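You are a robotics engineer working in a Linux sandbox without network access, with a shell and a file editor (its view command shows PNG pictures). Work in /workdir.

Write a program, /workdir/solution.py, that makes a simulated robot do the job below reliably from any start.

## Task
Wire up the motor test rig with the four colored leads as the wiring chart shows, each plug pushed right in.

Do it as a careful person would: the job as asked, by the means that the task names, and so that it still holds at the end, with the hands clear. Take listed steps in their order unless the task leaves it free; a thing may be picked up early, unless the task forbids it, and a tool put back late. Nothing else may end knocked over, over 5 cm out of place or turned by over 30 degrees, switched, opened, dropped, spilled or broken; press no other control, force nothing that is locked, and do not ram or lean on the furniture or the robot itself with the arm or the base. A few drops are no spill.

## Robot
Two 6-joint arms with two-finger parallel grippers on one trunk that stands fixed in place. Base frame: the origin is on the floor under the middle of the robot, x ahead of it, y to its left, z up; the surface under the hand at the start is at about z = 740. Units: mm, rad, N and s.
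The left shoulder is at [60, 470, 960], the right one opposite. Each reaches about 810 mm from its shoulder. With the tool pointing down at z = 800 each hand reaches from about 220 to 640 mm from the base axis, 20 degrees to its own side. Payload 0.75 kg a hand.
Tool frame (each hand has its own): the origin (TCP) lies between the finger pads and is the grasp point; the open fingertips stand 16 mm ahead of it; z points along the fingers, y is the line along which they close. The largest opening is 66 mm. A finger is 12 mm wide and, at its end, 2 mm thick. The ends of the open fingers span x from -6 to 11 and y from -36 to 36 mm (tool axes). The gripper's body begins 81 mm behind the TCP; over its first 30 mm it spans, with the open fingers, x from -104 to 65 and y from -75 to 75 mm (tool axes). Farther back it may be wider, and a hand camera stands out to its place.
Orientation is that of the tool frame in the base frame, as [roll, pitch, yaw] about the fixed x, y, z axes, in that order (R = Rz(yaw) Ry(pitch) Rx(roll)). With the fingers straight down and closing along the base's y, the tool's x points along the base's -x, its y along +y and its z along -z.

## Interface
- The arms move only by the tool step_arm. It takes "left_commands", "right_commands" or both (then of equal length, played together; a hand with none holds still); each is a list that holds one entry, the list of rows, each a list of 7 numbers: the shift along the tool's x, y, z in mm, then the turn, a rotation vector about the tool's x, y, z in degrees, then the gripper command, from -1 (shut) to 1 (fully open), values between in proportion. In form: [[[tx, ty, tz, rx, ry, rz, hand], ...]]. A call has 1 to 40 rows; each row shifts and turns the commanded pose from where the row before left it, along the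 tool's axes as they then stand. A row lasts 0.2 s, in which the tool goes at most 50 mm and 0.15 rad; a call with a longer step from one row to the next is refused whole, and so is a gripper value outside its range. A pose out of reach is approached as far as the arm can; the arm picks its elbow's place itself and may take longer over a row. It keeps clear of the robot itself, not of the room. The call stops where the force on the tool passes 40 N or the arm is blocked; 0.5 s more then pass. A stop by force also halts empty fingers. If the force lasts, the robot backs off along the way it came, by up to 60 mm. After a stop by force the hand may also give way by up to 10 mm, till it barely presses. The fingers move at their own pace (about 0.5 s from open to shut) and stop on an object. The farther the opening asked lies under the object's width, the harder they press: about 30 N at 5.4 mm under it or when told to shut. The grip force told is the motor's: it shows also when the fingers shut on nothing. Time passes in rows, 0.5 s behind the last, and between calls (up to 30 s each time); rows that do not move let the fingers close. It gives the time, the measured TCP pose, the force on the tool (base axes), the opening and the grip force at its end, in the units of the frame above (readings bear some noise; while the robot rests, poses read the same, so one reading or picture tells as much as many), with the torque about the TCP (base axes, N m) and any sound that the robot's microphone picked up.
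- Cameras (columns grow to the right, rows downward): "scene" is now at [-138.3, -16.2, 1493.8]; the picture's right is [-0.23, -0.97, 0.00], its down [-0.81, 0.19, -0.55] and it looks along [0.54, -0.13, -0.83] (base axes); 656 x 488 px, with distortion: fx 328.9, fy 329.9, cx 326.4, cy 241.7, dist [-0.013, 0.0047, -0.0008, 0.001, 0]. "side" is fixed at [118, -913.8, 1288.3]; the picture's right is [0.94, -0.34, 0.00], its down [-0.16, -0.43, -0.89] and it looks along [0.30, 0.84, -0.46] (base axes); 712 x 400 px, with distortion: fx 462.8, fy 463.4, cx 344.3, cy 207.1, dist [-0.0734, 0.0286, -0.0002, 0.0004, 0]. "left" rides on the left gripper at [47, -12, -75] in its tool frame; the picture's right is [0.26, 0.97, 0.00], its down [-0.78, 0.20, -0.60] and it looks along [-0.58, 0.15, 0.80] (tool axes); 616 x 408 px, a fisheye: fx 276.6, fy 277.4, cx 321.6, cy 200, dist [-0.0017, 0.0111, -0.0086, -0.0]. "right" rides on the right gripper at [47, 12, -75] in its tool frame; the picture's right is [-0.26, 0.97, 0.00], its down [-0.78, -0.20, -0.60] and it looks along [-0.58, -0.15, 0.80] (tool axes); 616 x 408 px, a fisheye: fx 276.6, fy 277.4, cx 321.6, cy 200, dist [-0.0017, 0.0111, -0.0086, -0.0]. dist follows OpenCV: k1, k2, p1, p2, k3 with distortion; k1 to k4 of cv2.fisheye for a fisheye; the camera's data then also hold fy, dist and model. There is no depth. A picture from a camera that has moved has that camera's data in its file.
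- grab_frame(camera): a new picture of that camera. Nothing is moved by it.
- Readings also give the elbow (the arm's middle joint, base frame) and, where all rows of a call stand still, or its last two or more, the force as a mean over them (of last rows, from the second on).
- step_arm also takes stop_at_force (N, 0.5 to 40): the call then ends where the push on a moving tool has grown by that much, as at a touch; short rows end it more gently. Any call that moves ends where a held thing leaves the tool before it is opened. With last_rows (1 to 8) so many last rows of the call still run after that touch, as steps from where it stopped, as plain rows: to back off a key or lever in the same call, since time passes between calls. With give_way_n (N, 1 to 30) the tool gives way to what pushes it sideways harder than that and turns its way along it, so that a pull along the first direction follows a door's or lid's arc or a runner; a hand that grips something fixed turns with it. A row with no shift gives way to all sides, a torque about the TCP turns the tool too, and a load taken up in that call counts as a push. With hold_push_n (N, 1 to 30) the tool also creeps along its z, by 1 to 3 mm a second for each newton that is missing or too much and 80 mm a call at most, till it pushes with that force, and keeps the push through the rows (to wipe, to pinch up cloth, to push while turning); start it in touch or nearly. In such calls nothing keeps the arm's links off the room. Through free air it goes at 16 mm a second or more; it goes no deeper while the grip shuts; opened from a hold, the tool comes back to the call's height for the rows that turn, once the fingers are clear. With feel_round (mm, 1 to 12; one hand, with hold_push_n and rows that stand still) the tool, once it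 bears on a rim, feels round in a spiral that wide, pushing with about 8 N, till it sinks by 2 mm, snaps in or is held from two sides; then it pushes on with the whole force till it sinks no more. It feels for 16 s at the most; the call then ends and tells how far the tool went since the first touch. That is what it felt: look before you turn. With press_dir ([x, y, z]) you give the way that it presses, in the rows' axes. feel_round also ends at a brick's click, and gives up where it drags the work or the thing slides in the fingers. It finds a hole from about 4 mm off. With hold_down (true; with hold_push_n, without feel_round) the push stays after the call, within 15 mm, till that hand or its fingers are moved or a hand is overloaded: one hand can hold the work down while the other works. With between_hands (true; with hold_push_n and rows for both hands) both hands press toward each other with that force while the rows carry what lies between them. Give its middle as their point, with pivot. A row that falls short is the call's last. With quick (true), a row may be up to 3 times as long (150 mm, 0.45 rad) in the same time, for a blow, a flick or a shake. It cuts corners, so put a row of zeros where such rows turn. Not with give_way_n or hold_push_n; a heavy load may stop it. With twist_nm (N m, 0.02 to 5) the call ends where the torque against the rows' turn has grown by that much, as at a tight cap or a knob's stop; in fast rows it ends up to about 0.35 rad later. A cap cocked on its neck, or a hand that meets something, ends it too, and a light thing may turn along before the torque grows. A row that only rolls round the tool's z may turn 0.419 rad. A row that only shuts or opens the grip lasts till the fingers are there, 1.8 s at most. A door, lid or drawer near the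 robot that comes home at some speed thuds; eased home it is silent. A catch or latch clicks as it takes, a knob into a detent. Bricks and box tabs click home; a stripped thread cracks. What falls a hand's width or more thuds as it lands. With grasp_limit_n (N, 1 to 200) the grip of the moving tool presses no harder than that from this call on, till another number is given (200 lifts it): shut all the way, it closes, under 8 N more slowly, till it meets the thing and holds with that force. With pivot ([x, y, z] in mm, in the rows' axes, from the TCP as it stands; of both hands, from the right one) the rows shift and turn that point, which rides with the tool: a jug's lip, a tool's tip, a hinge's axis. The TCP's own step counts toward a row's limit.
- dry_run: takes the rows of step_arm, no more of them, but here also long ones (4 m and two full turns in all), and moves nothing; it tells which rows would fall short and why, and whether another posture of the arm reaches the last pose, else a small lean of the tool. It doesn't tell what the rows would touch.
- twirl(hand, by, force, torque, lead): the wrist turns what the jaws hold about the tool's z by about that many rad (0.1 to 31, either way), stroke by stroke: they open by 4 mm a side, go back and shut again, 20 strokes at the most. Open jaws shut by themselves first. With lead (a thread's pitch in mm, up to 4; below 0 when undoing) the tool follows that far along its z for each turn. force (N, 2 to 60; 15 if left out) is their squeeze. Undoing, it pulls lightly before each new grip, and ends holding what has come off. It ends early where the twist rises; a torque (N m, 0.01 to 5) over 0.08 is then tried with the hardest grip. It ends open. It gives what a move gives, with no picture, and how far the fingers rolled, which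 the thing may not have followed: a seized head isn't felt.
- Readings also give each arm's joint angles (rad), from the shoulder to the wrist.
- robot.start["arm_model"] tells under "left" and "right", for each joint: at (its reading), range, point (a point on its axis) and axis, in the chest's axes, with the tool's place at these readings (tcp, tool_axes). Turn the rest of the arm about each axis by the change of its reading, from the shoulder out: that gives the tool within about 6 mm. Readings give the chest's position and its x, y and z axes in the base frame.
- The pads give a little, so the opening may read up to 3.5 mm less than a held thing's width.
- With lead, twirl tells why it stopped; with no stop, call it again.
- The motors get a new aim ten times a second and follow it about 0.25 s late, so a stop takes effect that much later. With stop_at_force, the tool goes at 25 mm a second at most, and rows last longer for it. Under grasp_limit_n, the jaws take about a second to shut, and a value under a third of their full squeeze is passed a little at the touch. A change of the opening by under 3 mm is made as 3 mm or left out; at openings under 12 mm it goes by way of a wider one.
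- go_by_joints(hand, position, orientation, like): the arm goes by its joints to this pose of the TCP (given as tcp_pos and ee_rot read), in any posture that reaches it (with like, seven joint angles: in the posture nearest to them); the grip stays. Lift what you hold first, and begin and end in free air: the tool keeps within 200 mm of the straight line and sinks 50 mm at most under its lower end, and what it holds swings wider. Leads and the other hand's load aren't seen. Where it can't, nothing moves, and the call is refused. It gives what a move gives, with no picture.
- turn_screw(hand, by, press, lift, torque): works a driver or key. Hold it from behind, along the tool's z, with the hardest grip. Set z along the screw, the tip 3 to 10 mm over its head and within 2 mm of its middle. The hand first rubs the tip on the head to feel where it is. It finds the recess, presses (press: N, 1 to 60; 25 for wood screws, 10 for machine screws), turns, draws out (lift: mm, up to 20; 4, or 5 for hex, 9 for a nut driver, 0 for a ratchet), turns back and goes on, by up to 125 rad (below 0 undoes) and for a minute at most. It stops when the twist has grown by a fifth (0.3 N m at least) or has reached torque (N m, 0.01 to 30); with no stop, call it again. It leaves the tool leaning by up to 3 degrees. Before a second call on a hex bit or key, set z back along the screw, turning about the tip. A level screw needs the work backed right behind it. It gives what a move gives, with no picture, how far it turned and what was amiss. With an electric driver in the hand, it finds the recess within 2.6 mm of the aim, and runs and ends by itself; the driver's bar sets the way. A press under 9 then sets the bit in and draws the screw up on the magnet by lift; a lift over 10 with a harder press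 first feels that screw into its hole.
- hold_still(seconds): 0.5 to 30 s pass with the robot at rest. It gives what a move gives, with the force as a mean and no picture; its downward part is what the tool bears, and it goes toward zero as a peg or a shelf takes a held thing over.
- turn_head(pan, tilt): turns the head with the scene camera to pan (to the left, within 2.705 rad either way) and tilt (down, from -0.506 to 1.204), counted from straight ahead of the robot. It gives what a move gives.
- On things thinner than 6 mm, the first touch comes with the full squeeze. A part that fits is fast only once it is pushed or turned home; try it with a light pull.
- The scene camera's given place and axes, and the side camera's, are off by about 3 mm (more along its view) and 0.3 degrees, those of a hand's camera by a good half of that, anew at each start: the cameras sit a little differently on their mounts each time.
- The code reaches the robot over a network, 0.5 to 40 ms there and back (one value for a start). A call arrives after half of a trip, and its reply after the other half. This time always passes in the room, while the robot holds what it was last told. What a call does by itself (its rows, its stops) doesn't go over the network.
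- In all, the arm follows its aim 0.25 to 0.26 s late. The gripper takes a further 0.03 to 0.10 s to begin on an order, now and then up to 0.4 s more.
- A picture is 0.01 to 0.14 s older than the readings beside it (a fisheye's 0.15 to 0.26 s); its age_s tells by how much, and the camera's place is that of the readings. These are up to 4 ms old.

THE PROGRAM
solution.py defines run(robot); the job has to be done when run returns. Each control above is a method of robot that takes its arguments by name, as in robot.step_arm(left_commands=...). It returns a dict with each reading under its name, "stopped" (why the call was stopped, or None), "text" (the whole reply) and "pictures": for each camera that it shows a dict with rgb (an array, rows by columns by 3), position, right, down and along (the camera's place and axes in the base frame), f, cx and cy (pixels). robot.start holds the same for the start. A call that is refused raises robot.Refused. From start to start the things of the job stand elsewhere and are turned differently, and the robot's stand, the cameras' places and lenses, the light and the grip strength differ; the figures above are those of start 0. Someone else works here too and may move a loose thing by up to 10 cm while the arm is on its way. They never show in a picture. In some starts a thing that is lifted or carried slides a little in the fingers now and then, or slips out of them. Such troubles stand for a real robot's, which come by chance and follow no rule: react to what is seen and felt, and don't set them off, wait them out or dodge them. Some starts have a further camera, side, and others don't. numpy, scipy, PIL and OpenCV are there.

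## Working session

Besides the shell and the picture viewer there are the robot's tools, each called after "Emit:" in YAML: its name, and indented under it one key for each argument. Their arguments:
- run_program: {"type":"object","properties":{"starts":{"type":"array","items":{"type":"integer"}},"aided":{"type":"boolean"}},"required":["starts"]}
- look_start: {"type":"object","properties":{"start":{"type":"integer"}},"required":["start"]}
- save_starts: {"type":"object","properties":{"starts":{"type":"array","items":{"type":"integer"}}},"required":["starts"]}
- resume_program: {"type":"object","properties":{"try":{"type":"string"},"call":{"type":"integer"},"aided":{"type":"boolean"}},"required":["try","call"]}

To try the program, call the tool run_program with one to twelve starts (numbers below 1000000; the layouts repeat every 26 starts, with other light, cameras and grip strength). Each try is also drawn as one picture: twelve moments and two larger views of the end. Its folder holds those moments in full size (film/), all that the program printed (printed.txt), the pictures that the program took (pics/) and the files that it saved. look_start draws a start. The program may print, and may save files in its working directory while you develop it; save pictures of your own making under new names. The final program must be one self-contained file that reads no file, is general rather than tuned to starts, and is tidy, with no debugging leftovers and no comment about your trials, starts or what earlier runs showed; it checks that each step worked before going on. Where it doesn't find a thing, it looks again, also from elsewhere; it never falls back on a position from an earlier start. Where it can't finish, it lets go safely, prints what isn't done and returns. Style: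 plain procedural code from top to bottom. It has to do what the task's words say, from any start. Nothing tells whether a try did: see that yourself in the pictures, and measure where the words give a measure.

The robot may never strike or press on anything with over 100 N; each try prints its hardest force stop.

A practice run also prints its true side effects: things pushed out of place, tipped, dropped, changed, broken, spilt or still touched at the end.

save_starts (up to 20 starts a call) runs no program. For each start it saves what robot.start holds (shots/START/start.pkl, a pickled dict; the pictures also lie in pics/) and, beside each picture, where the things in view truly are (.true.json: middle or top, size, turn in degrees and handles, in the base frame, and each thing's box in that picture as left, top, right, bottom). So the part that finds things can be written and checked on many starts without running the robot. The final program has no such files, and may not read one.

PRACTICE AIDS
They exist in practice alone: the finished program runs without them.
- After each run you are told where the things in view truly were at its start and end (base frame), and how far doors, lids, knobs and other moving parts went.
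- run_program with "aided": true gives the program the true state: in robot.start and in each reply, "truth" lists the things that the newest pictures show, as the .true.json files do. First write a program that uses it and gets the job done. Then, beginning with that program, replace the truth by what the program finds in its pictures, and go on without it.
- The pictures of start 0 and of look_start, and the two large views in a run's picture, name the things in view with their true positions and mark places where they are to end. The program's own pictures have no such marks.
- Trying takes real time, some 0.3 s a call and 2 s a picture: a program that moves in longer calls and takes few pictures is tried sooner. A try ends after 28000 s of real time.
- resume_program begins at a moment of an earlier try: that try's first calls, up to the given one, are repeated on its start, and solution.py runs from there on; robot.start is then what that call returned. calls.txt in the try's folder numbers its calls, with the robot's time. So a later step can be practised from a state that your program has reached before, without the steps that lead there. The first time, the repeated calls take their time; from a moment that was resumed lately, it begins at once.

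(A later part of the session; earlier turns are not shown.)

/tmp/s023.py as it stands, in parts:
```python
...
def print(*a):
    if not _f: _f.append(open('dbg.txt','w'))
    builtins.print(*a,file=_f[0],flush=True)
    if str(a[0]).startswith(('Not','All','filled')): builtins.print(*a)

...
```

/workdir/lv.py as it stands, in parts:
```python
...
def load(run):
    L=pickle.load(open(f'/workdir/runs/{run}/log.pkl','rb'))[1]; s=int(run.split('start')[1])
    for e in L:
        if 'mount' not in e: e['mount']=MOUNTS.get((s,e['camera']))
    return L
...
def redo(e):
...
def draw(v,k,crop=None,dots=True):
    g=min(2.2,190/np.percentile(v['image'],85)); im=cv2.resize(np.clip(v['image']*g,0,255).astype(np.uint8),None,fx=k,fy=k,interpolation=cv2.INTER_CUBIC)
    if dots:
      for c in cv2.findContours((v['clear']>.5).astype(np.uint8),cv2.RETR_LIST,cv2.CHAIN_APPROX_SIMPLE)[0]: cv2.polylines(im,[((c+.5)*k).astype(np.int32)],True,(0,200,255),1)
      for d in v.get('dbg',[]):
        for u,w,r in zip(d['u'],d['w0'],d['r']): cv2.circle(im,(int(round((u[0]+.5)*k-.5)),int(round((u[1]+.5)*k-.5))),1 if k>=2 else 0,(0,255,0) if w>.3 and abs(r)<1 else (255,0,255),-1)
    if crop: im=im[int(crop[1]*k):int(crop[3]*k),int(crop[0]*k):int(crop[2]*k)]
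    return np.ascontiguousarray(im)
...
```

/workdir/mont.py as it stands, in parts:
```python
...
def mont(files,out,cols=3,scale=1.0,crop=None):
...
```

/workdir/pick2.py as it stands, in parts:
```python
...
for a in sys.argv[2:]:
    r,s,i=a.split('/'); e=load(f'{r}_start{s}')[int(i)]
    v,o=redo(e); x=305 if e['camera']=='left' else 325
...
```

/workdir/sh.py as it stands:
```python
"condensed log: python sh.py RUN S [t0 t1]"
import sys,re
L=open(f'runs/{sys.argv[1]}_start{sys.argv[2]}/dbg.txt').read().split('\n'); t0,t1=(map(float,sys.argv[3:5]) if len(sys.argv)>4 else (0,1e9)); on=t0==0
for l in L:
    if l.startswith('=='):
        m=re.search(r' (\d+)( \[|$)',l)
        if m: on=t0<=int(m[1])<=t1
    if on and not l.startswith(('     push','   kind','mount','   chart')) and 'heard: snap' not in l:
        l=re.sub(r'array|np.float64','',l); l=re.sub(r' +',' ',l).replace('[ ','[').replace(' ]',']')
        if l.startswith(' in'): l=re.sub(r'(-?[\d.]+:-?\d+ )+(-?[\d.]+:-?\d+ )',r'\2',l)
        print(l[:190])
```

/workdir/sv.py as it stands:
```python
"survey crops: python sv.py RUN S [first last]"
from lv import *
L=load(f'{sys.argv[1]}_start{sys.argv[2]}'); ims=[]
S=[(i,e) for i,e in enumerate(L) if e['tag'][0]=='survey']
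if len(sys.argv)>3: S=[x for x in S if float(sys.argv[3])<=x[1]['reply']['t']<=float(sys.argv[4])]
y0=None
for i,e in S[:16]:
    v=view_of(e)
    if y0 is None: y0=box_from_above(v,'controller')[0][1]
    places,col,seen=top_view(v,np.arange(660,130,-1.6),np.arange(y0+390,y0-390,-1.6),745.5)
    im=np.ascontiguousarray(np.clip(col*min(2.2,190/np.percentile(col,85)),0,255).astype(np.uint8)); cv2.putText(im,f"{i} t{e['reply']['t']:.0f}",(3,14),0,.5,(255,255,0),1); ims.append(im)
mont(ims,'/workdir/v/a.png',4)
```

```bash
cd /workdir; for s in 26 27 29 30 32 33 35 38 41 45 47 49; do echo "--- $s"; grep -E '^(RESULT|== (inspect|final))' runs/040_start$s/dbg.txt | sed 's/RESULT //' | tr '\n' ';'; echo; done; python sh.py 040 27 0 330 | cut -c1-170
```

```text
--- 26
in M1;in OUT B;relay;in +;in IN+;in M2;in OUT A;relay;in -;in IN-;== final 932;
--- 27
in +;not taken;no approach;tug True;no approach;no approach;tug True;no approach;no approach;tug True;no approach;in OUT B;in M1;no approach;relay;in M2;in OUT A;relay;in -;relay;in IN-;tug False;no approach;no approach;tug False;
--- 29
in IN+;in +;in M1;in OUT B;relay;in M2;in OUT A;relay;in -;in IN-;== final 878;
--- 30
in M1;in OUT B;in +;in IN+;not taken;relay;in M2;in OUT A;relay;in -;not taken;not taken;tug True;not taken;not taken;tug False;not taken;not taken;tug False;not taken;not taken;tug False;
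--- 32
in OUT B;in M1;relay;in +;tug False;tug False;relay;in IN+;relay;in M2;in OUT A;relay;in -;in IN-;== final 1015;
--- 33
in OUT B;in M1;in +;in IN+;relay;in M2;in OUT A;relay;in -;tug True;not taken;not taken;tug True;not taken;not taken;tug True;not taken;in IN-;== final 1089;
--- 35
in OUT B;in M1;relay;in +;in IN+;relay;in M2;in OUT A;relay;in -;in IN-;== final 895;
--- 38
in +;not taken;not taken;tug True;not taken;not taken;tug True;in IN+;in M1;tug True;in OUT B;relay;in M2;in OUT A;no approach;no approach;tug True;relay;in -;relay;not taken;not taken;tug True;tug True;relay;in IN-;== final 1262;
--- 41
in M1;in OUT B;in +;in IN+;relay;in -;in IN-;relay;in M2;in OUT A;== final 819;
--- 45
in M1;in OUT B;in IN+;not taken;not taken;tug True;not taken;not taken;tug True;in +;in -;in IN-;relay;in M2;relay;in OUT A;== final 1008;
--- 47
relay;in +;in IN+;in M1;in OUT B;in M2;in OUT A;relay;in -;relay;not taken;not taken;tug True;in IN-;== final 952;
--- 49
relay;in M1;in OUT B;in IN+;in +;relay;in -;not taken;in IN-;relay;in M2;in OUT A;== final 974;
 box supply [452.9 99.9 740.] -1 0.92
 box controller [461.3 -88.9 740.] -4 0.92
 box motor [480.3 -299.6 740.] -3 0.95
== red 6 [(([392., -40.]), 10, 1.11), (([366., 48.]), 20, 1.11)]
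 plan left [392. -40. 745.5] 10 tilt 0.55 False ('controller', 'IN+') 0 3.5
 table red ['[397.2 -37.3 752.4] 18 m2.83 s0.95', '[373.1 50. 747.6] 18 m2.14 s1.00']
 plan right [397.2 -37.3 745.5] 18 tilt 0.62 False ('supply', '+') 0.3 2.8
 table red ['[395.9 -45.1 745.] 12 m2.90 s0.95', '[382.1 45.9 742.7] 11 m2.20 s1.00']
 table red ['[400.6 -44.2 742.7] 12 m3.00 s0.93']
 table red ['[400.8 -43.5 743.3] 12 m2.92 s0.91']
 down [0.6 0.1 0.5] -2.0 [-5.8 -7.7 7.7] 2.8
 grip 9.9 26.6 [0.8 2.2 0.7] [-0.4 -0.7 2.1]
 box + [5.9 0.8 -4.8] [1.7 1.5 -3.2] 0.86
 socket moved [2.5 -2.5 -0.2] 1.0 tip [-26.9 -0.7 38.4] 0.73 at [-72. 14.8 -2.1]
 socket moved [0.2 0.8 0.1] 0.99 tip [-26.7 -0.7 38.3] 0.72 at [-22.4 1.1 0.1]
 socket moved [0.5 0. -0.1] 1.0 tip [-26.6 -0.7 38.1] 0.69 at [-8.6 0.7 0.9]
 off aim [-2.6 2.5 1.1]
 socket moved [-0.3 0. -0.] 0.91 tip [-26.7 -0.6 38.2] 0.71 at [-7.8 -1. 0.3]
 in [0. 0.6] [-2.7 -0.1 2.] -1.0:-6 [-1. 1.4 -0.6] T [-0.2 2. 0.] y1 p2 box[520 104]-1
 box + [8. -2.5 -5.5] [2. 1.4 -2.] 0.96
 check + gap 0.3 1.0
RESULT in +
== red 114 [(([380., 64.]), -60, 1.08)]
 plan left [380. 64. 745.5] -60 tilt 0.45 False ('controller', 'IN+') 0 8.8
 table red ['[386.9 67.2 741.6] -62 m2.71 s0.80']
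 table red ['[385.2 65.7 742.2] -62 m2.91 s0.87']
 table red ['[389.8 65.7 744.3] -62 m2.57 s0.65']
 in the way 34
RESULT not taken
== red 130 [(([386., 62.]), -60, 1.07)]
RESULT no approach
== red 134 [(([386., 62.]), -60, 1.07)]
 plan left [264. 114. 745.5] -90 tilt 0.25 False None (([330. , 20. , 745.5]), -90) -0.6
 cable red ['[276. 112. 745.5] -70 s0.81', '[284. 147. 745.5] -140 s0.62']
 cable red ['[274. 109. 745.5] -70 s0.83', '[275. 136. 745.5] -120 s0.41']
 cable red ['[273. 109. 745.5] -70 s0.86', '[290. 83. 745.5] -40 s0.39']
 down [0.1 0.2 -0.6] -2.0 [-0.5 3. 9.6] 1.7
 grip 2.6 27.2 [0. 0.2 -0.6] [0.7 -1. 2.4]
RESULT tug True
== red 169 [(([428., 56.]), -40, 1.09)]
RESULT no approach
== red 173 [(([428., 56.]), -40, 1.09)]
RESULT no approach
== red 178 [(([428., 56.]), -40, 1.1)]
 plan left [302. 112. 745.5] -160 tilt 0.25 False None (([330. , 0. , 745.5]), -160) -1.5
 cable red ['[307. 120. 745.5] -150 s0.81', '[293. 89. 745.5] -80 s0.75']
 cable red ['[307. 120. 745.5] -150 s0.83', '[291. 96. 745.5] -90 s0.41']
 cable red ['[307. 120. 745.5] -150 s0.82', '[291. 99. 745.5] -100 s0.42']
 down [-0.3 0.4 -1.4] -4.5 [-0.3 3. 14.] 2.3
 grip 2.6 27.2 [1. -1. 0.1] [-3.5 4.3 1.9]
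RESULT tug True
== red 218 [(([428., 56.]), -40, 1.1)]
RESULT no approach
== red 222 [(([428., 56.]), -40, 1.09)]
RESULT no approach
== red 226 [(([428., 56.]), -40, 1.1)]
 plan left [296. 82. 745.5] -160 tilt 0 False None (([370. , 0. , 745.5]), -160) -4.0
 cable red ['[311. 91. 745.5] -160 s0.78', '[294. 60. 745.5] -250 s0.72']
 cable red ['[311. 91. 745.5] -160 s0.89', '[292. 73. 745.5] -100 s0.32']
 cable red ['[310. 90. 745.5] -160 s0.85', '[291. 72. 745.5] -100 s0.30']
 down [0. -0.7 -0.4] -2.0 [-0.7 -0.7 10.] 1.9
 grip 2.2 27.2 [0.6 -1.8 -0.3] [-1.2 1.6 1.6]
RESULT tug True
== red 266 [(([432., 48.]), -50, 1.08)]
RESULT no approach
== blue 270 [(([344., -242.]), -20, 1.16), (([370., -156.]), -20, 1.12)]
 plan right [370. -156. 745.5] -20 tilt 0.45 False ('controller', 'OUT B') 0 2.6
 table blue ['[374.1 -158.5 743.] -21 m2.99 s0.98', '[343.8 -244.6 739.4] -20 m2.19 s1.00']
 table blue ['[377. -158.6 742.3] -21 m3.04 s0.93']
 table blue ['[378. -158.4 742.8] -21 m3.00 s0.89']
 down [-0.2 -0.7 1.2] -2.0 [-4.8 -4.1 10.9] 2.7
 grip 9.9 27.7 [0.2 -0. -0.8] [-2.9 -4.9 2.2]
 box OUT B [7.2 -1.4 -2.7] [1.4 -0.9 -4.] 0.91
 socket moved [5.5 -2.7 -0.9] 1.0 tip [-30.1 -0.3 30.] 0.78 at [-75.8 17.5 1.2]
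 socket moved [-0.5 0.9 1.6] 0.82 tip [-30.3 -0.3 30.1] 0.88 at [-20.9 2. -1.1]
 socket moved [-0.7 0.3 0.3] 0.88 tip [-30.5 -0.3 30.2] 0.91 at [-6.7 0.2 -0.8]
 in [0. 0.] [-4.5 -0.6 -0.2] 4.7:-5 [4.7 0.1 0.1] T [5.6 -0.3 -0.5] y-1 p1 box[534 -88]-3
 down [1.1 -0.7 4.1] -1.5 [1.1 -1.3 4.2] 0.8
 hold 4.4 54 [1.7 -0.7 3.4] [1.6 -1.9 25.2] 0.75
 box OUT B [16.1 -9. -4.2] [1.8 -0.7 -0.4] 0.97
 check OUT B gap 0.1 0.73
RESULT in OUT B
```

```bash
cd /workdir && python sv.py 040 27 0 1100 && cp v/a.png v/b.png && python sv.py 040 30 600 1300; python sh.py 040 30 700 1300 | cut -c1-150
```

```text
== black 729 [(([374., -324.]), 30, 1.22), (([418., -406.]), 20, 1.16)]
 plan right [374. -324. 745.5] 30 tilt 0.12 False ('supply', '-') (([290. , 48. , 745.5]), 30) 6.3
 table black ['[374.6 -322. 749.3] 26 m2.68 s1.00', '[415.5 -402.2 746.4] 26 m2.02 s0.91']
 table black ['[373.5 -321.9 747.7] 26 m3.00 s0.98']
 table black ['[373.5 -321.9 747.1] 26 m3.08 s0.96']
 down [-1. 0.1 -2.6] -4.5 [-7.6 -3.9 6.6] 2.2
 grip 9.8 32.8 [0.5 0.6 1.] [4.7 2.8 -0.8]
RESULT relay
 down [0.9 -0.3 1.3] -3.0 [-4.3 -10.8 7.5] 1.1
== black 774 [(([298., 44.]), 40, 1.15), (([332., -250.]), -50, 1.06)]
 plan left [298. 44. 745.5] 40 tilt 0.35 False ('supply', '-') 0 1.9
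 table black ['[311.6 53.2 755.3] 41 m2.52 s1.00']
 table black ['[308. 51. 752.8] 41 m2.98 s1.00']
 table black ['[306.2 48.3 752.4] 41 m2.87 s0.78']
 down [0.8 0. -3.9] -7.0 [-1.9 3.1 8.6] 1.9
 grip 9.9 32.8 [-0.1 0.2 -1.2] [-0.5 1.1 3.9]
 draw 220 333.4351385685393 0.4
 box - [1.3 10.5 -1.5] [4.3 0.5 -3.4] 0.65
 socket moved [2.5 -1. 3.9] 1.0 tip [-30.5 -0.3 23.7] 0.73 at [-74.9 -14.7 -1.7]
 socket moved [-2.4 -0.3 -2.1] 1.0 tip [-30.5 -0.3 23.7] 1 at [-18.3 -3.4 1.3]
 socket moved [-0.3 -0.3 -0.2] 0.97 tip [-30.5 -0.3 23.7] 1 at [-7.4 0.2 1.2]
 in [0. 0.] [-3.4 0.5 0.4] 4.8:-5 [4.8 -0.6 -2.1] T [4.2 -0.2 -0.4] y0 p3 box[551 105]-7
 box - [1.5 10.5 -2.3] [4.9 0.9 -2.8] 0.81
 check - gap 0.0 0.84
RESULT in -
== black 863 [(([292., -62.]), -110, 1.16)]
 plan left [292. -62. 745.5] -110 tilt 0.55 False ('controller', 'IN-') (([386. , -72. , 745.5]), -30) 8.1
 table black ['[285.1 -41.7 748.3] -118 m2.47 s0.71']
 table black ['[285.4 -41.8 750.] -115 m2.51 s0.51']
 table black ['[286.6 -39. 751.6] -115 m2.68 s0.65']
 down [0.1 -1.3 -9.] -9.5 [-2.8 4.9 2.5] 2.5
 grip 0.0 26.0 [5.3 -2.6 5.6] [2. 0. 4.3]
RESULT not taken
== black 898 [(([288., -66.]), -120, 1.13)]
 plan left [288. -66. 745.5] -120 tilt 0.55 False ('controller', 'IN-') (([386. , -72. , 745.5]), -30) 8.1
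 table black ['[281.9 -51.1 738.8] -121 m2.45 s0.62']
 table black ['[280. -57. 740.] -121 m2.58 s0.64']
 table black ['[281.6 -59.3 741.1] -121 m2.66 s0.64']
 down [0.8 -0.6 -1.3] -4.5 [-1.2 7.8 10.2] 2.7
 grip 13.1 32.5 [1.9 1.2 0.8] [-0.1 -0.8 -0.7]
RESULT not taken
== black 932 [(([286., -70.]), -120, 1.07)]
 plan left [320. 114. 745.5] -110 tilt 0.25 False None (([350. , 220. , 745.5]), -110) -2.8
 cable black ['[314. 116. 745.5] -100 s0.79', '[331. 151. 745.5] -130 s0.62']
 cable black ['[314. 119. 745.5] -110 s0.77', '[335. 146. 745.5] -140 s0.37']
 cable black ['[315. 119. 745.5] -110 s0.80', '[335. 144. 745.5] -140 s0.44']
 down [-0.2 -1. -2.5] -4.5 [-2. 3.3 5.2] 2.0
 grip 2.3 32.9 [1.1 -1.1 0.] [-0.8 0.6 1.8]
RESULT tug True
== black 967 [(([328., 48.]), -100, 1.14)]
 plan left [328. 48. 745.5] -100 tilt 0.4 False ('controller', 'IN-') (([362. , -72. , 745.5]), -30) 8.6
 table black ['[320.6 58.3 740.8] -101 m2.33 s0.47']
 table black ['[318.2 52. 742.] -105 m2.57 s0.62']
 table black ['[318.5 49.3 741.8] -100 m2.52 s0.45']
 in the way 12
 down [1.8 -1.2 -0.4] -4.5 [0.8 2.6 8.4] 2.6
 grip 13.6 33.2 [1.7 -1.3 1.] [-1.2 2.1 2.5]
RESULT not taken
== black 1000 [(([324., 44.]), -100, 1.11)]
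 plan left [324. 44. 745.5] -100 tilt 0.4 False ('controller', 'IN-') (([362. , -72. , 745.5]), -30) 8.6
 table black ['[318.1 63.8 747.2] -102 m2.20 s0.53']
 table black ['[316.6 60.7 748.6] -105 m2.65 s0.65']
 table black ['[317.5 61.7 751.3] -103 m2.69 s0.64']
 in the way 36
RESULT not taken
== black 1018 [(([324., 44.]), -100, 1.11)]
 plan left [398. 242. 745.5] -10 tilt 0.25 False None (([390. , 140. , 745.5]), -10) -4.4
 cable black ['[394. 235. 745.5] -30 s0.88', '[417. 213. 745.5] -60 s0.70']
 cable black ['[385. 226. 745.5] -30 s0.78', '[351. 231. 745.5] 30 s0.25']
 cable black ['[388. 229. 745.5] -30 s0.91', '[415. 215. 745.5] -30 s0.52']
 down [-0.8 -0.3 -2.2] -4.5 [-5.9 3. 13.1] 2.4
 grip 0.0 26.0 [0. 1.3 -0.4] [-0.3 0.7 1.9]
RESULT tug False
== black 1045 [(([326., 48.]), -100, 1.13)]
 plan left [326. 48. 745.5] -100 tilt 0.4 False ('controller', 'IN-') (([362. , -72. , 745.5]), -30) 8.6
 table black ['[320.7 63.1 741.4] -101 m2.31 s0.53']
 table black ['[317.3 57.5 742.5] -106 m2.54 s0.60']
 table black ['[318.7 57.3 744.8] -105 m2.53 s0.49']
 in the way 32
 down [-0.1 -0.1 -0.3] -4.5 [-4.2 6. 8.2] 2.3
 grip 13.7 33.1 [3. -1.5 1.2] [-1. 1.7 1.8]
RESULT not taken
== black 1078 [(([326., 50.]), -100, 1.16)]
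 plan left [326. 50. 745.5] -100 tilt 0.4 False ('controller', 'IN-') (([362. , -72. , 745.5]), -30) 8.6
 table black ['[317.5 66.3 746.] -108 m2.38 s0.60']
 table black ['[315.6 59.1 744.3] -108 m2.57 s0.58']
 table black ['[317.2 58.8 746.6] -108 m2.53 s0.49']
 in the way 55
 down [0.4 -1.3 -4.7] -9.5 [-2.7 4.8 10.] 2.7
 grip 14.0 33.2 [2.1 -0.1 2.2] [2.7 -2.9 -0.6]
RESULT not taken
== black 1112 [(([322., 50.]), -100, 1.1)]
 plan left [396. 246. 745.5] -10 tilt 0.25 False None (([390. , 140. , 745.5]), -10) -4.6
 cable black ['[396. 239. 745.5] -30 s0.87', '[420. 217. 745.5] -60 s0.69']
 cable black ['[387. 230. 745.5] -30 s0.78', '[354. 235. 745.5] 30 s0.25']
 cable black ['[389. 232. 745.5] -30 s0.92', '[416. 218. 745.5] -30 s0.52']
 down [-0.1 0.4 -2.4] -4.5 [-7.5 5.8 12.5] 2.7
 grip 0.0 26.4 [0.7 -1.1 -0.2] [-4.1 3. 2.3]
RESULT tug False
== black 1138 [(([324., 56.]), -100, 1.15)]
 plan left [324. 56. 745.5] -100 tilt 0.4 False ('controller', 'IN-') (([362. , -72. , 745.5]), -30) 8.6
 table black ['[316.5 73.1 748.7] -108 m2.37 s0.56']
 table black ['[316.2 70.1 749.9] -108 m2.53 s0.53']
 table black ['[317.4 70.6 751.9] -104 m2.65 s0.64']
 in the way 67
RESULT not taken
== black 1157 [(([324., 56.]), -100, 1.15)]
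 plan left [324. 56. 745.5] -100 tilt 0.4 False ('controller', 'IN-') (([362. , -72. , 745.5]), -30) 8.6
 table black ['[316.2 71.1 747.2] -108 m2.41 s0.60']
 table black ['[315.9 68.7 749.2] -108 m2.55 s0.55']
 table black ['[317.4 72.3 753.2] -104 m2.64 s0.60']
 in the way 58
 down [-0.6 0.6 -11.2] -9.5 [-1.1 2.9 3.4] 2.2
 grip 13.8 33.1 [1.7 -2.8 2.2] [0.5 -1. -0.5]
RESULT not taken
== black 1192 [(([324., 54.]), -100, 1.14)]
 plan left [402. 248. 745.5] -10 tilt 0.25 False None (([390. , 140. , 745.5]), -10) -4.6
 cable black ['[399. 241. 745.5] -30 s0.89', '[422. 219. 745.5] -60 s0.70']
 cable black ['[390. 231. 745.5] -30 s0.73', '[355. 237. 745.5] 30 s0.24']
 cable black ['[393. 235. 745.5] -30 s0.91', '[419. 220. 745.5] -30 s0.53']
 down [-0.7 -0.1 -2.1] -4.5 [-5.2 3.7 12.5] 2.4
 grip 0.0 26.0 [0.2 0.6 -1.3] [-0.3 -0.2 2.]
RESULT tug False
Not done: controller IN-
```

View /workdir/v/b.png

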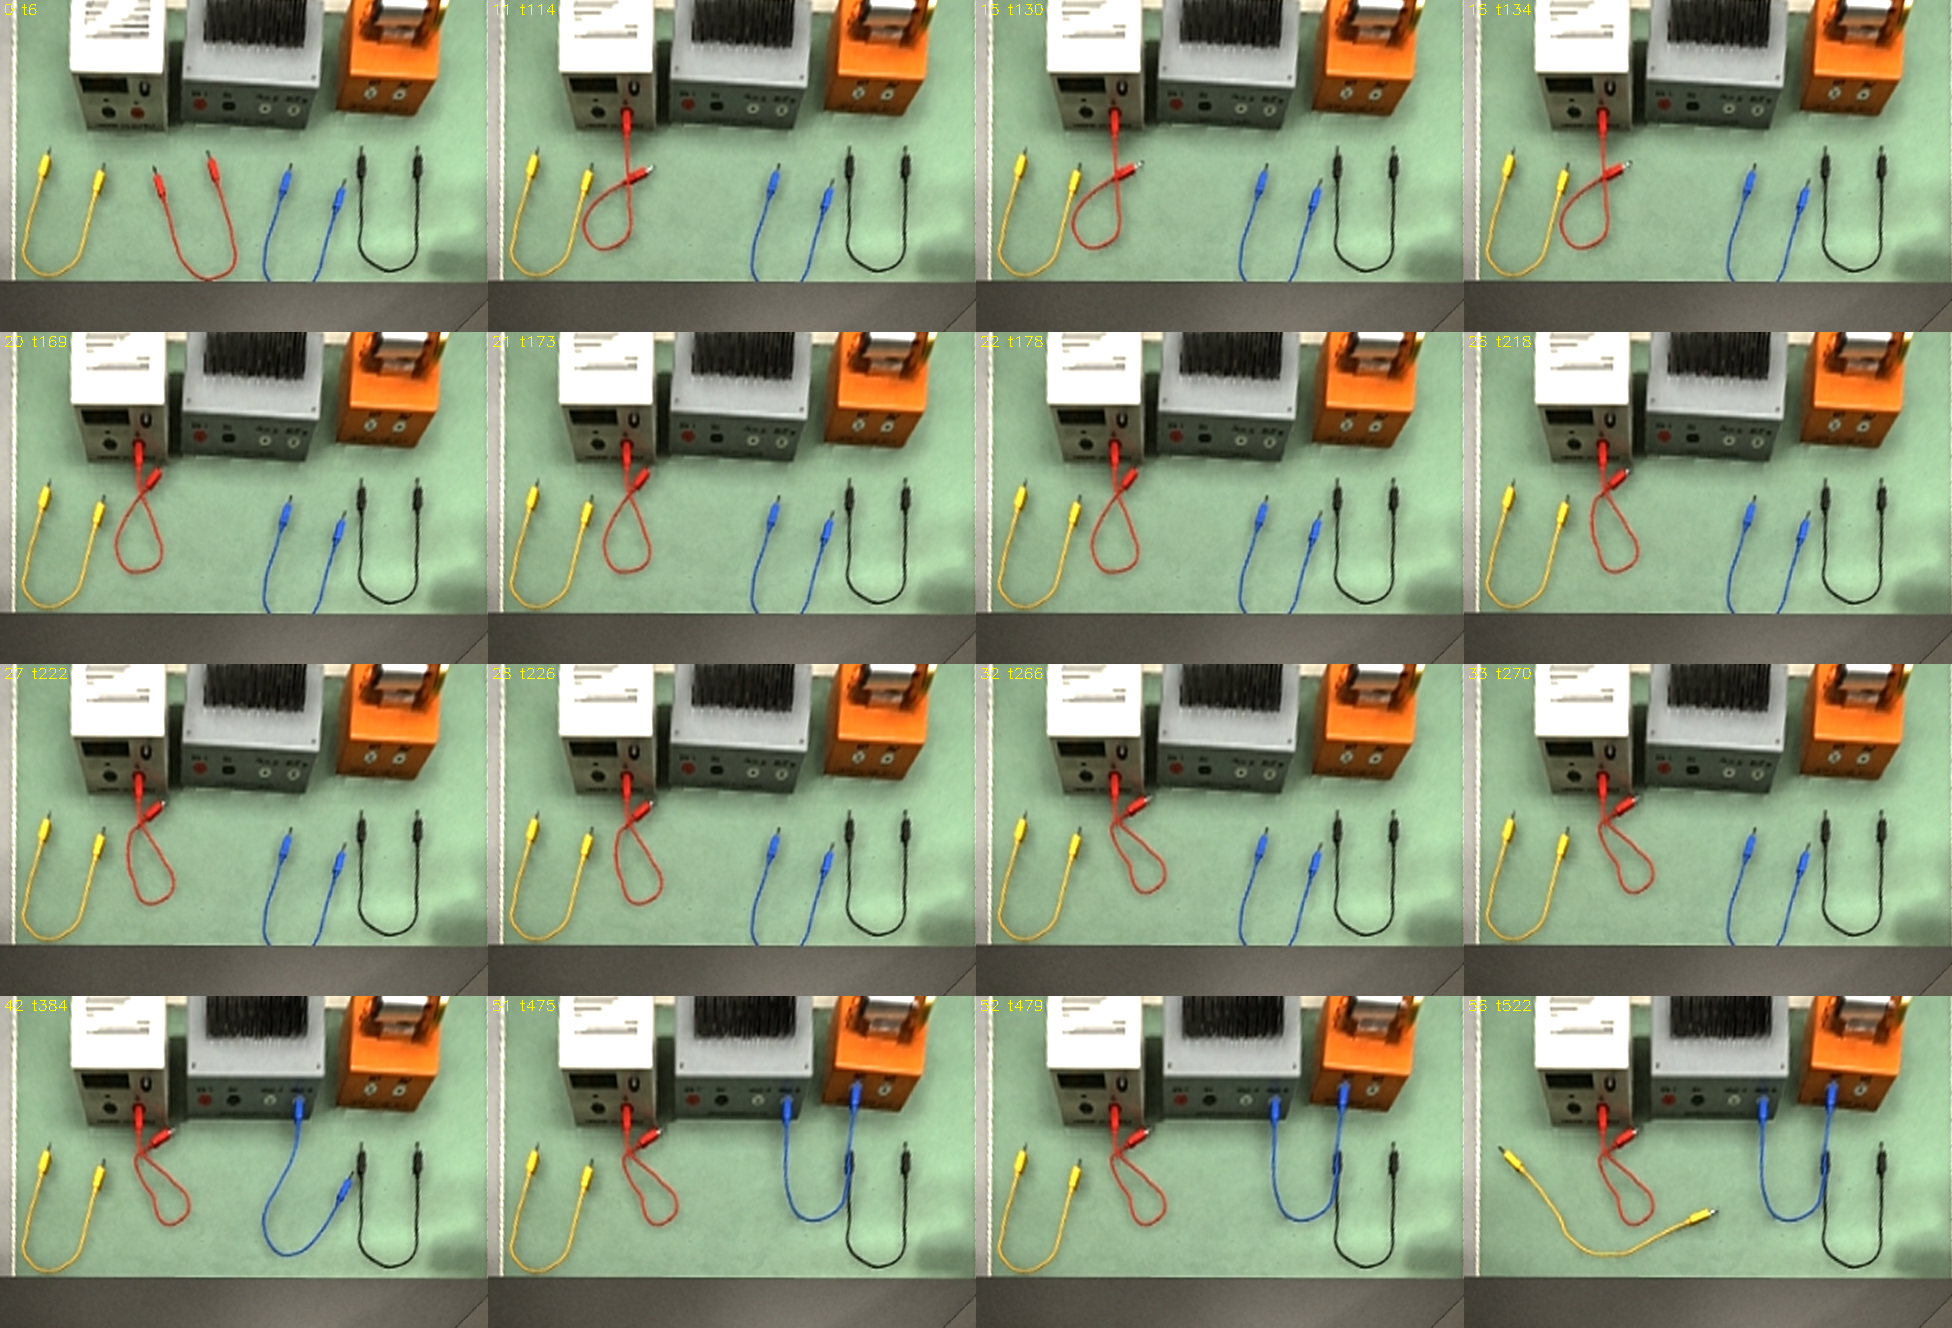

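View /workdir/v/a.png

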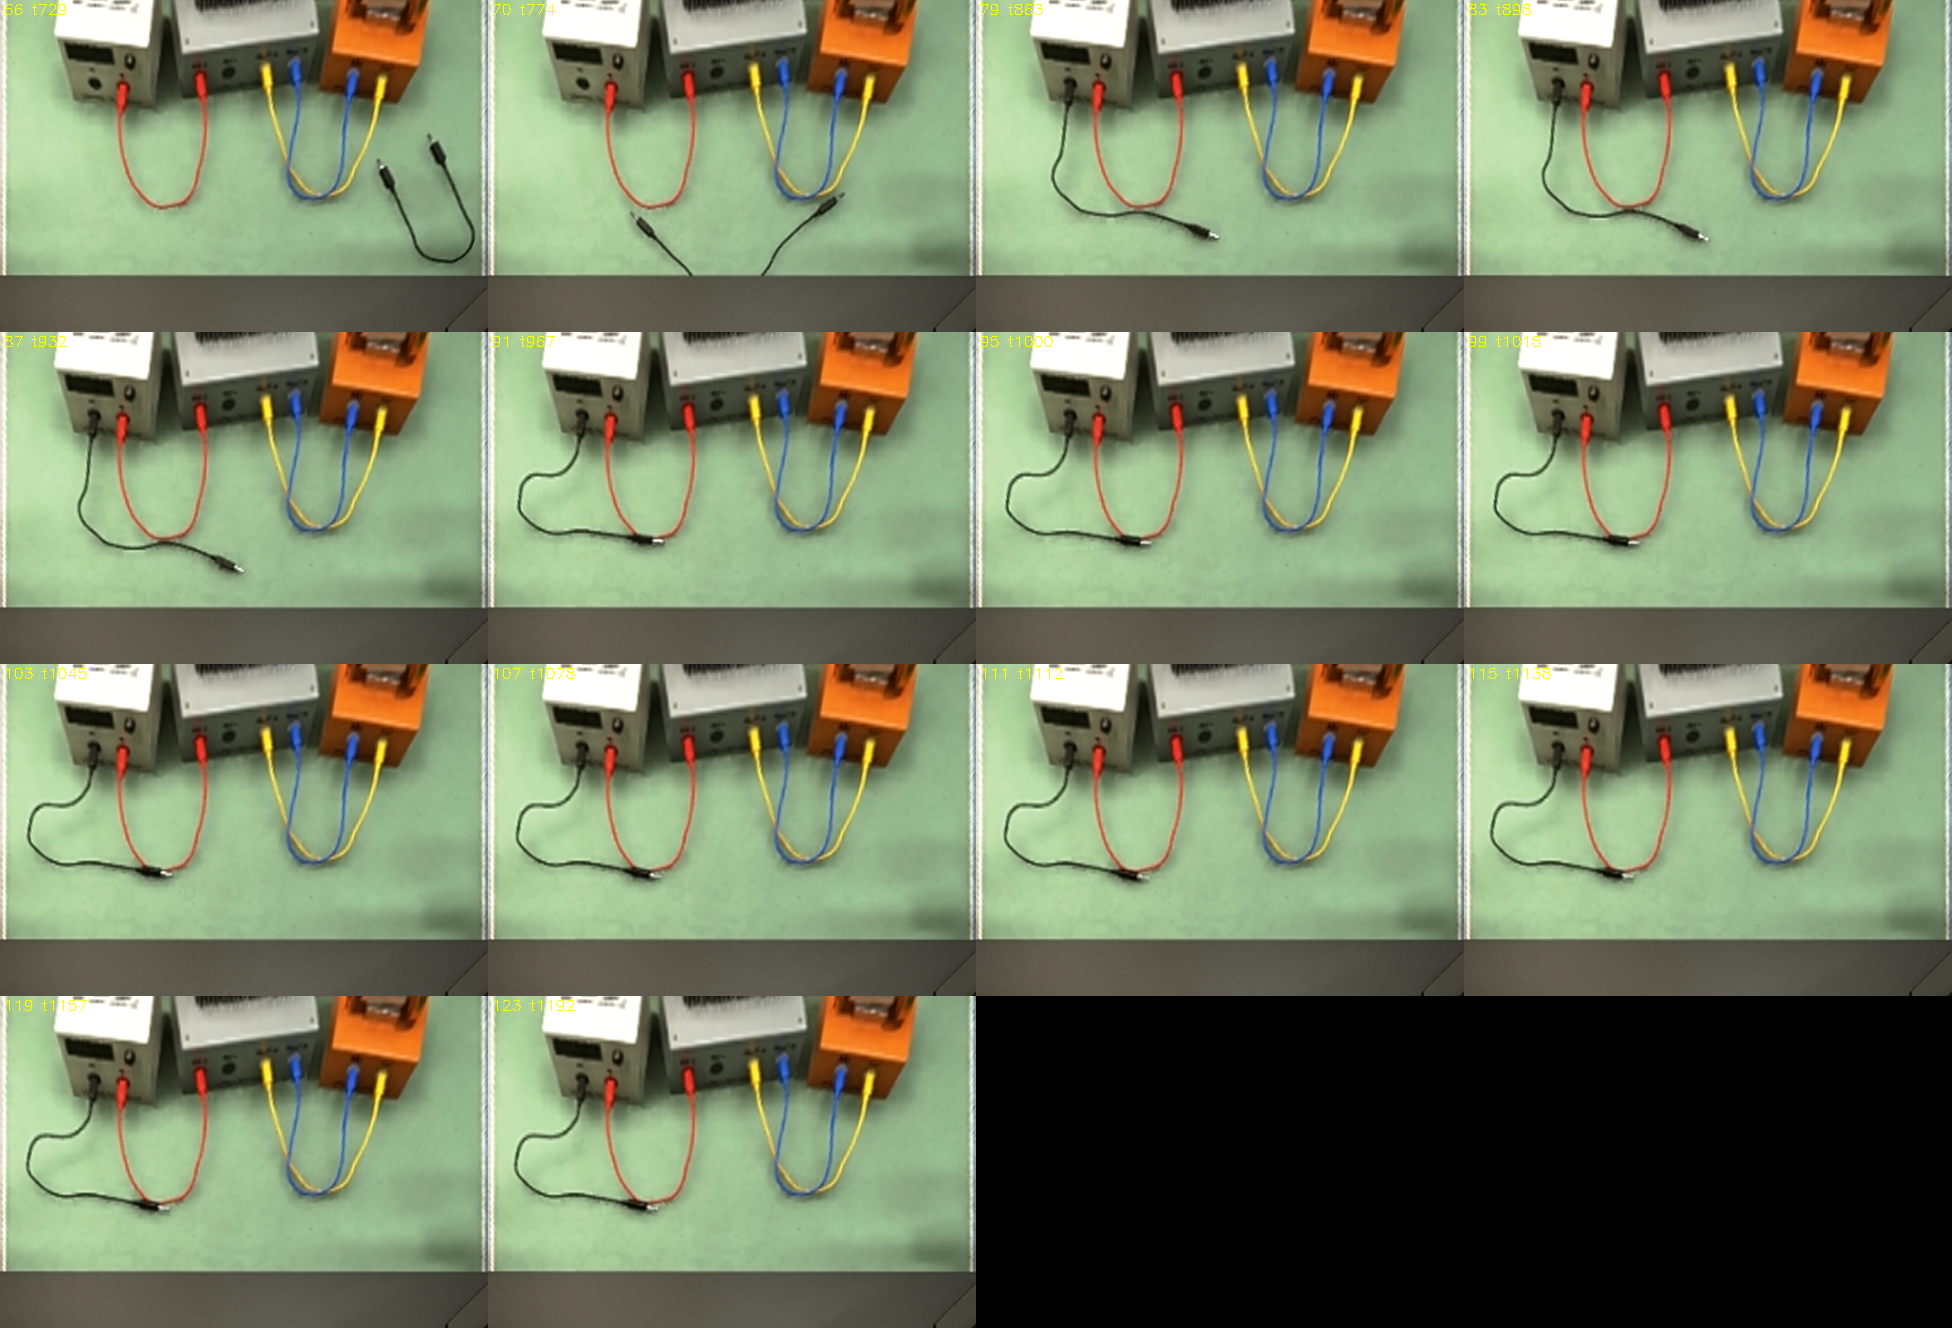

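```bash
cd /workdir && cat > nt.py <<'E'
"reasons of failed steps"
import sys,glob,re
for d in sorted(sum([glob.glob('runs/%s_start*'%r) for r in sys.argv[1:]],[])):
    blk=[]
    for l in open(d+'/dbg.txt'):
        l=re.sub(r' +',' ',l.strip()).replace('[ ','[').replace(' ]',']').replace('array','')
        if l.startswith('=='): blk=[]
        blk.append(l)
        if l.startswith(('RESULT not','RESULT tug False','RESULT no tug','RESULT doubt')):
            plan=[b for b in blk if b.startswith('plan')]
            last=[b for b in blk if b.startswith(('table','cable'))]
            print(d[5:],' '.join(blk[0].split()[1:3]),l[7:],'|',' '.join(plan[-1].split()[1:9]) if plan else '','|',last[-1][-60:] if last else '','|',' '.join(b[:9 if b[0]=='g' else 30] for b in blk if b.startswith(('in the','grip','strained','!','off'))))
E
python nt.py 040 | grep -v start30; cat runs/0{35,38,40}_start*/dbg.txt | grep '   grip' | awk '{print $2}' | sort -n | uniq -c | tr '\n' ';'
```

```text
040_start27 red 114 not taken | left [380. 64. 745.5] -60 tilt 0.45 False | table red ['[389.8 65.7 744.3] -62 m2.57 s0.65'] | in the way 34
040_start27 red 987 tug False | right [322. -222. 745.5] -100 tilt 0 False | . -222. 745.5] -90 s0.00', '[332. -222. 745.5] -100 s-0.06'] | 
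040_start27 red 1003 tug False | right [322. -222. 745.5] -100 tilt 0 False |  -222. 745.5] -150 s0.00', '[317. -213. 745.5] -180 s-0.06'] | 
040_start32 red 328 tug False | right [406. -76. 745.5] -70 tilt 0.12 False | 401. -79. 745.5] -70 s0.94', '[412. -108. 745.5] -70 s0.48'] | grip 0.6 
040_start32 red 357 tug False | right [404. -74. 745.5] -70 tilt 0.12 False | 399. -78. 745.5] -70 s0.93', '[409. -107. 745.5] -70 s0.51'] | grip 0.6 
040_start33 black 765 not taken | right [374. -60. 745.5] -60 tilt 0.35 False | table black ['[364.6 -52.5 755.2] -59 m2.74 s0.64'] | grip 14.1
040_start33 black 800 not taken | right [376. -60. 745.5] -60 tilt 0.35 False | table black ['[364.6 -50.2 757.1] -62 m2.85 s0.75'] | grip 13.9
040_start33 black 864 not taken | left [322. 36. 745.5] -70 tilt 0.35 False | table black ['[322.4 45.9 750.5] -63 m2.70 s0.57'] | grip 13.4
040_start33 black 895 not taken | left [320. 36. 745.5] -70 tilt 0.35 False | table black [] | 
040_start33 black 948 not taken | left [300. 122. 745.5] -80 tilt 0.45 False | table black ['[295.4 142.7 765.2] -69 m2.56 s0.46'] | grip 2.0 
040_start38 red 94 not taken | right [456. -98. 745.5] -20 tilt 0.25 False | table red ['[445.1 -95.1 746.1] -19 m2.97 s0.76'] | in the way 110
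040_start38 red 111 not taken | right [456. -98. 745.5] -20 tilt 0.25 False | table red ['[445.7 -95.3 745.5] -20 m2.99 s0.78'] | in the way 104
040_start38 red 162 not taken | left [458. -28. 745.5] -40 tilt 0.55 False | table red ['[457. -30.4 741.2] -31 m2.62 s0.78'] | in the way 68
040_start38 red 179 not taken | left [458. -28. 745.5] -40 tilt 0.55 False | table red ['[455.4 -30.6 742.5] -31 m2.71 s0.75'] | in the way 89
040_start38 black 990 not taken | right [308. 42. 745.5] 20 tilt 0.45 False | table black ['[294.8 42. 749.2] 28 m2.62 s0.58'] | grip 14.0
040_start38 black 1023 not taken | right [306. 44. 745.5] 30 tilt 0.45 False | table black ['[294.8 43. 749.3] 28 m2.63 s0.56'] | grip 13.8
040_start45 red 345 not taken | left [458. 242. 745.5] 0 tilt 0.55 False | table red ['[450.7 240.4 745.] -4 m3.01 s0.93'] | in the way 40
040_start45 red 359 not taken | left [458. 242. 745.5] 0 tilt 0.55 False | table red ['[449.9 240.2 745.9] -4 m3.05 s0.98'] | in the way 15
040_start45 red 408 not taken | left [484. 258. 745.5] 20 tilt 0.55 False | table red ['[477.5 254.1 746.7] 14 m3.06 s1.00'] | in the way 101
040_start45 red 423 not taken | left [484. 258. 745.5] 20 tilt 0.55 False | table red ['[477.6 254.3 746.5] 14 m3.00 s0.95'] | in the way 92
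040_start47 black 777 not taken | right [366. 92. 745.5] 60 tilt 0.45 False | table black ['[356.9 84.6 758.8] 63 m2.67 s0.58'] | in the way 31
040_start47 black 794 not taken | right [366. 92. 745.5] 60 tilt 0.45 False | table black ['[355.3 81.9 759.6] 64 m2.79 s0.65'] | in the way 30
040_start49 black 598 not taken | left [306. 100. 745.5] -130 tilt 0.45 False | table black ['[315.1 112.9 759.] -130 m2.58 s0.51'] | grip 0.0 
     25 0.0;      2 0.6;      1 1.7;      3 1.8;      4 2.0;      3 2.1;      4 2.2;      3 2.3;      1 2.5;      3 2.6;      3 2.7;      3 2.8;      5 9.6;      3 9.7;     33 9.8;    231 9.9;     79 10.0;     27 10.1;      7 10.2;      1 11.0;      1 11.7;      1 13.1;      1 13.4;      1 13.6;      1 13.7;      2 13.8;      1 13.9;      2 14.0;      1 14.1;
```

```bash
cd /workdir && cat > at.py <<'E'
"python at.py MODE RUN/S/T/tag.. : the last look with this tag in the step that begins at time T"
from lv import *
import io,contextlib
ims=[]; mode=sys.argv[1]
for a in sys.argv[2:]:
    r,s,t,tag=a.split('/'); L=load(f'{r}_start{s}')
    k=min((i for i,e in enumerate(L) if e['tag'][0]=='survey'),key=lambda i:abs(L[i]['reply']['t']-float(t)))
    j=k+1
    while j<len(L) and L[j]['tag'][0]!='survey': j+=1
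    i=[i for i in range(k,j) if L[i]['tag'][0]==tag][-1]; e=L[i]
    with contextlib.redirect_stdout(io.StringIO()): v,o=redo(e)
    x=315 if e['camera']=='left' else 325
    im=draw(v,1,None,False) if mode[0]=='f' else draw(v,2.5,(x-70,20,x+70,220),mode[-1]!='n')
    cv2.putText(im,f'{s}/{i} t{t}',(3,14),0,.5,(255,255,0),1); ims.append(im)
mont(ims,'/workdir/v/a.png',3 if mode[0]=='f' else 5)
E
python at.py zn 040/30/863/near 040/30/898/near 040/30/967/near 040/33/765/near 040/33/864/near 040/33/948/near 040/38/990/near 040/49/598/near 040/47/777/near 040/45/359/near
```

```text
(no output)
```

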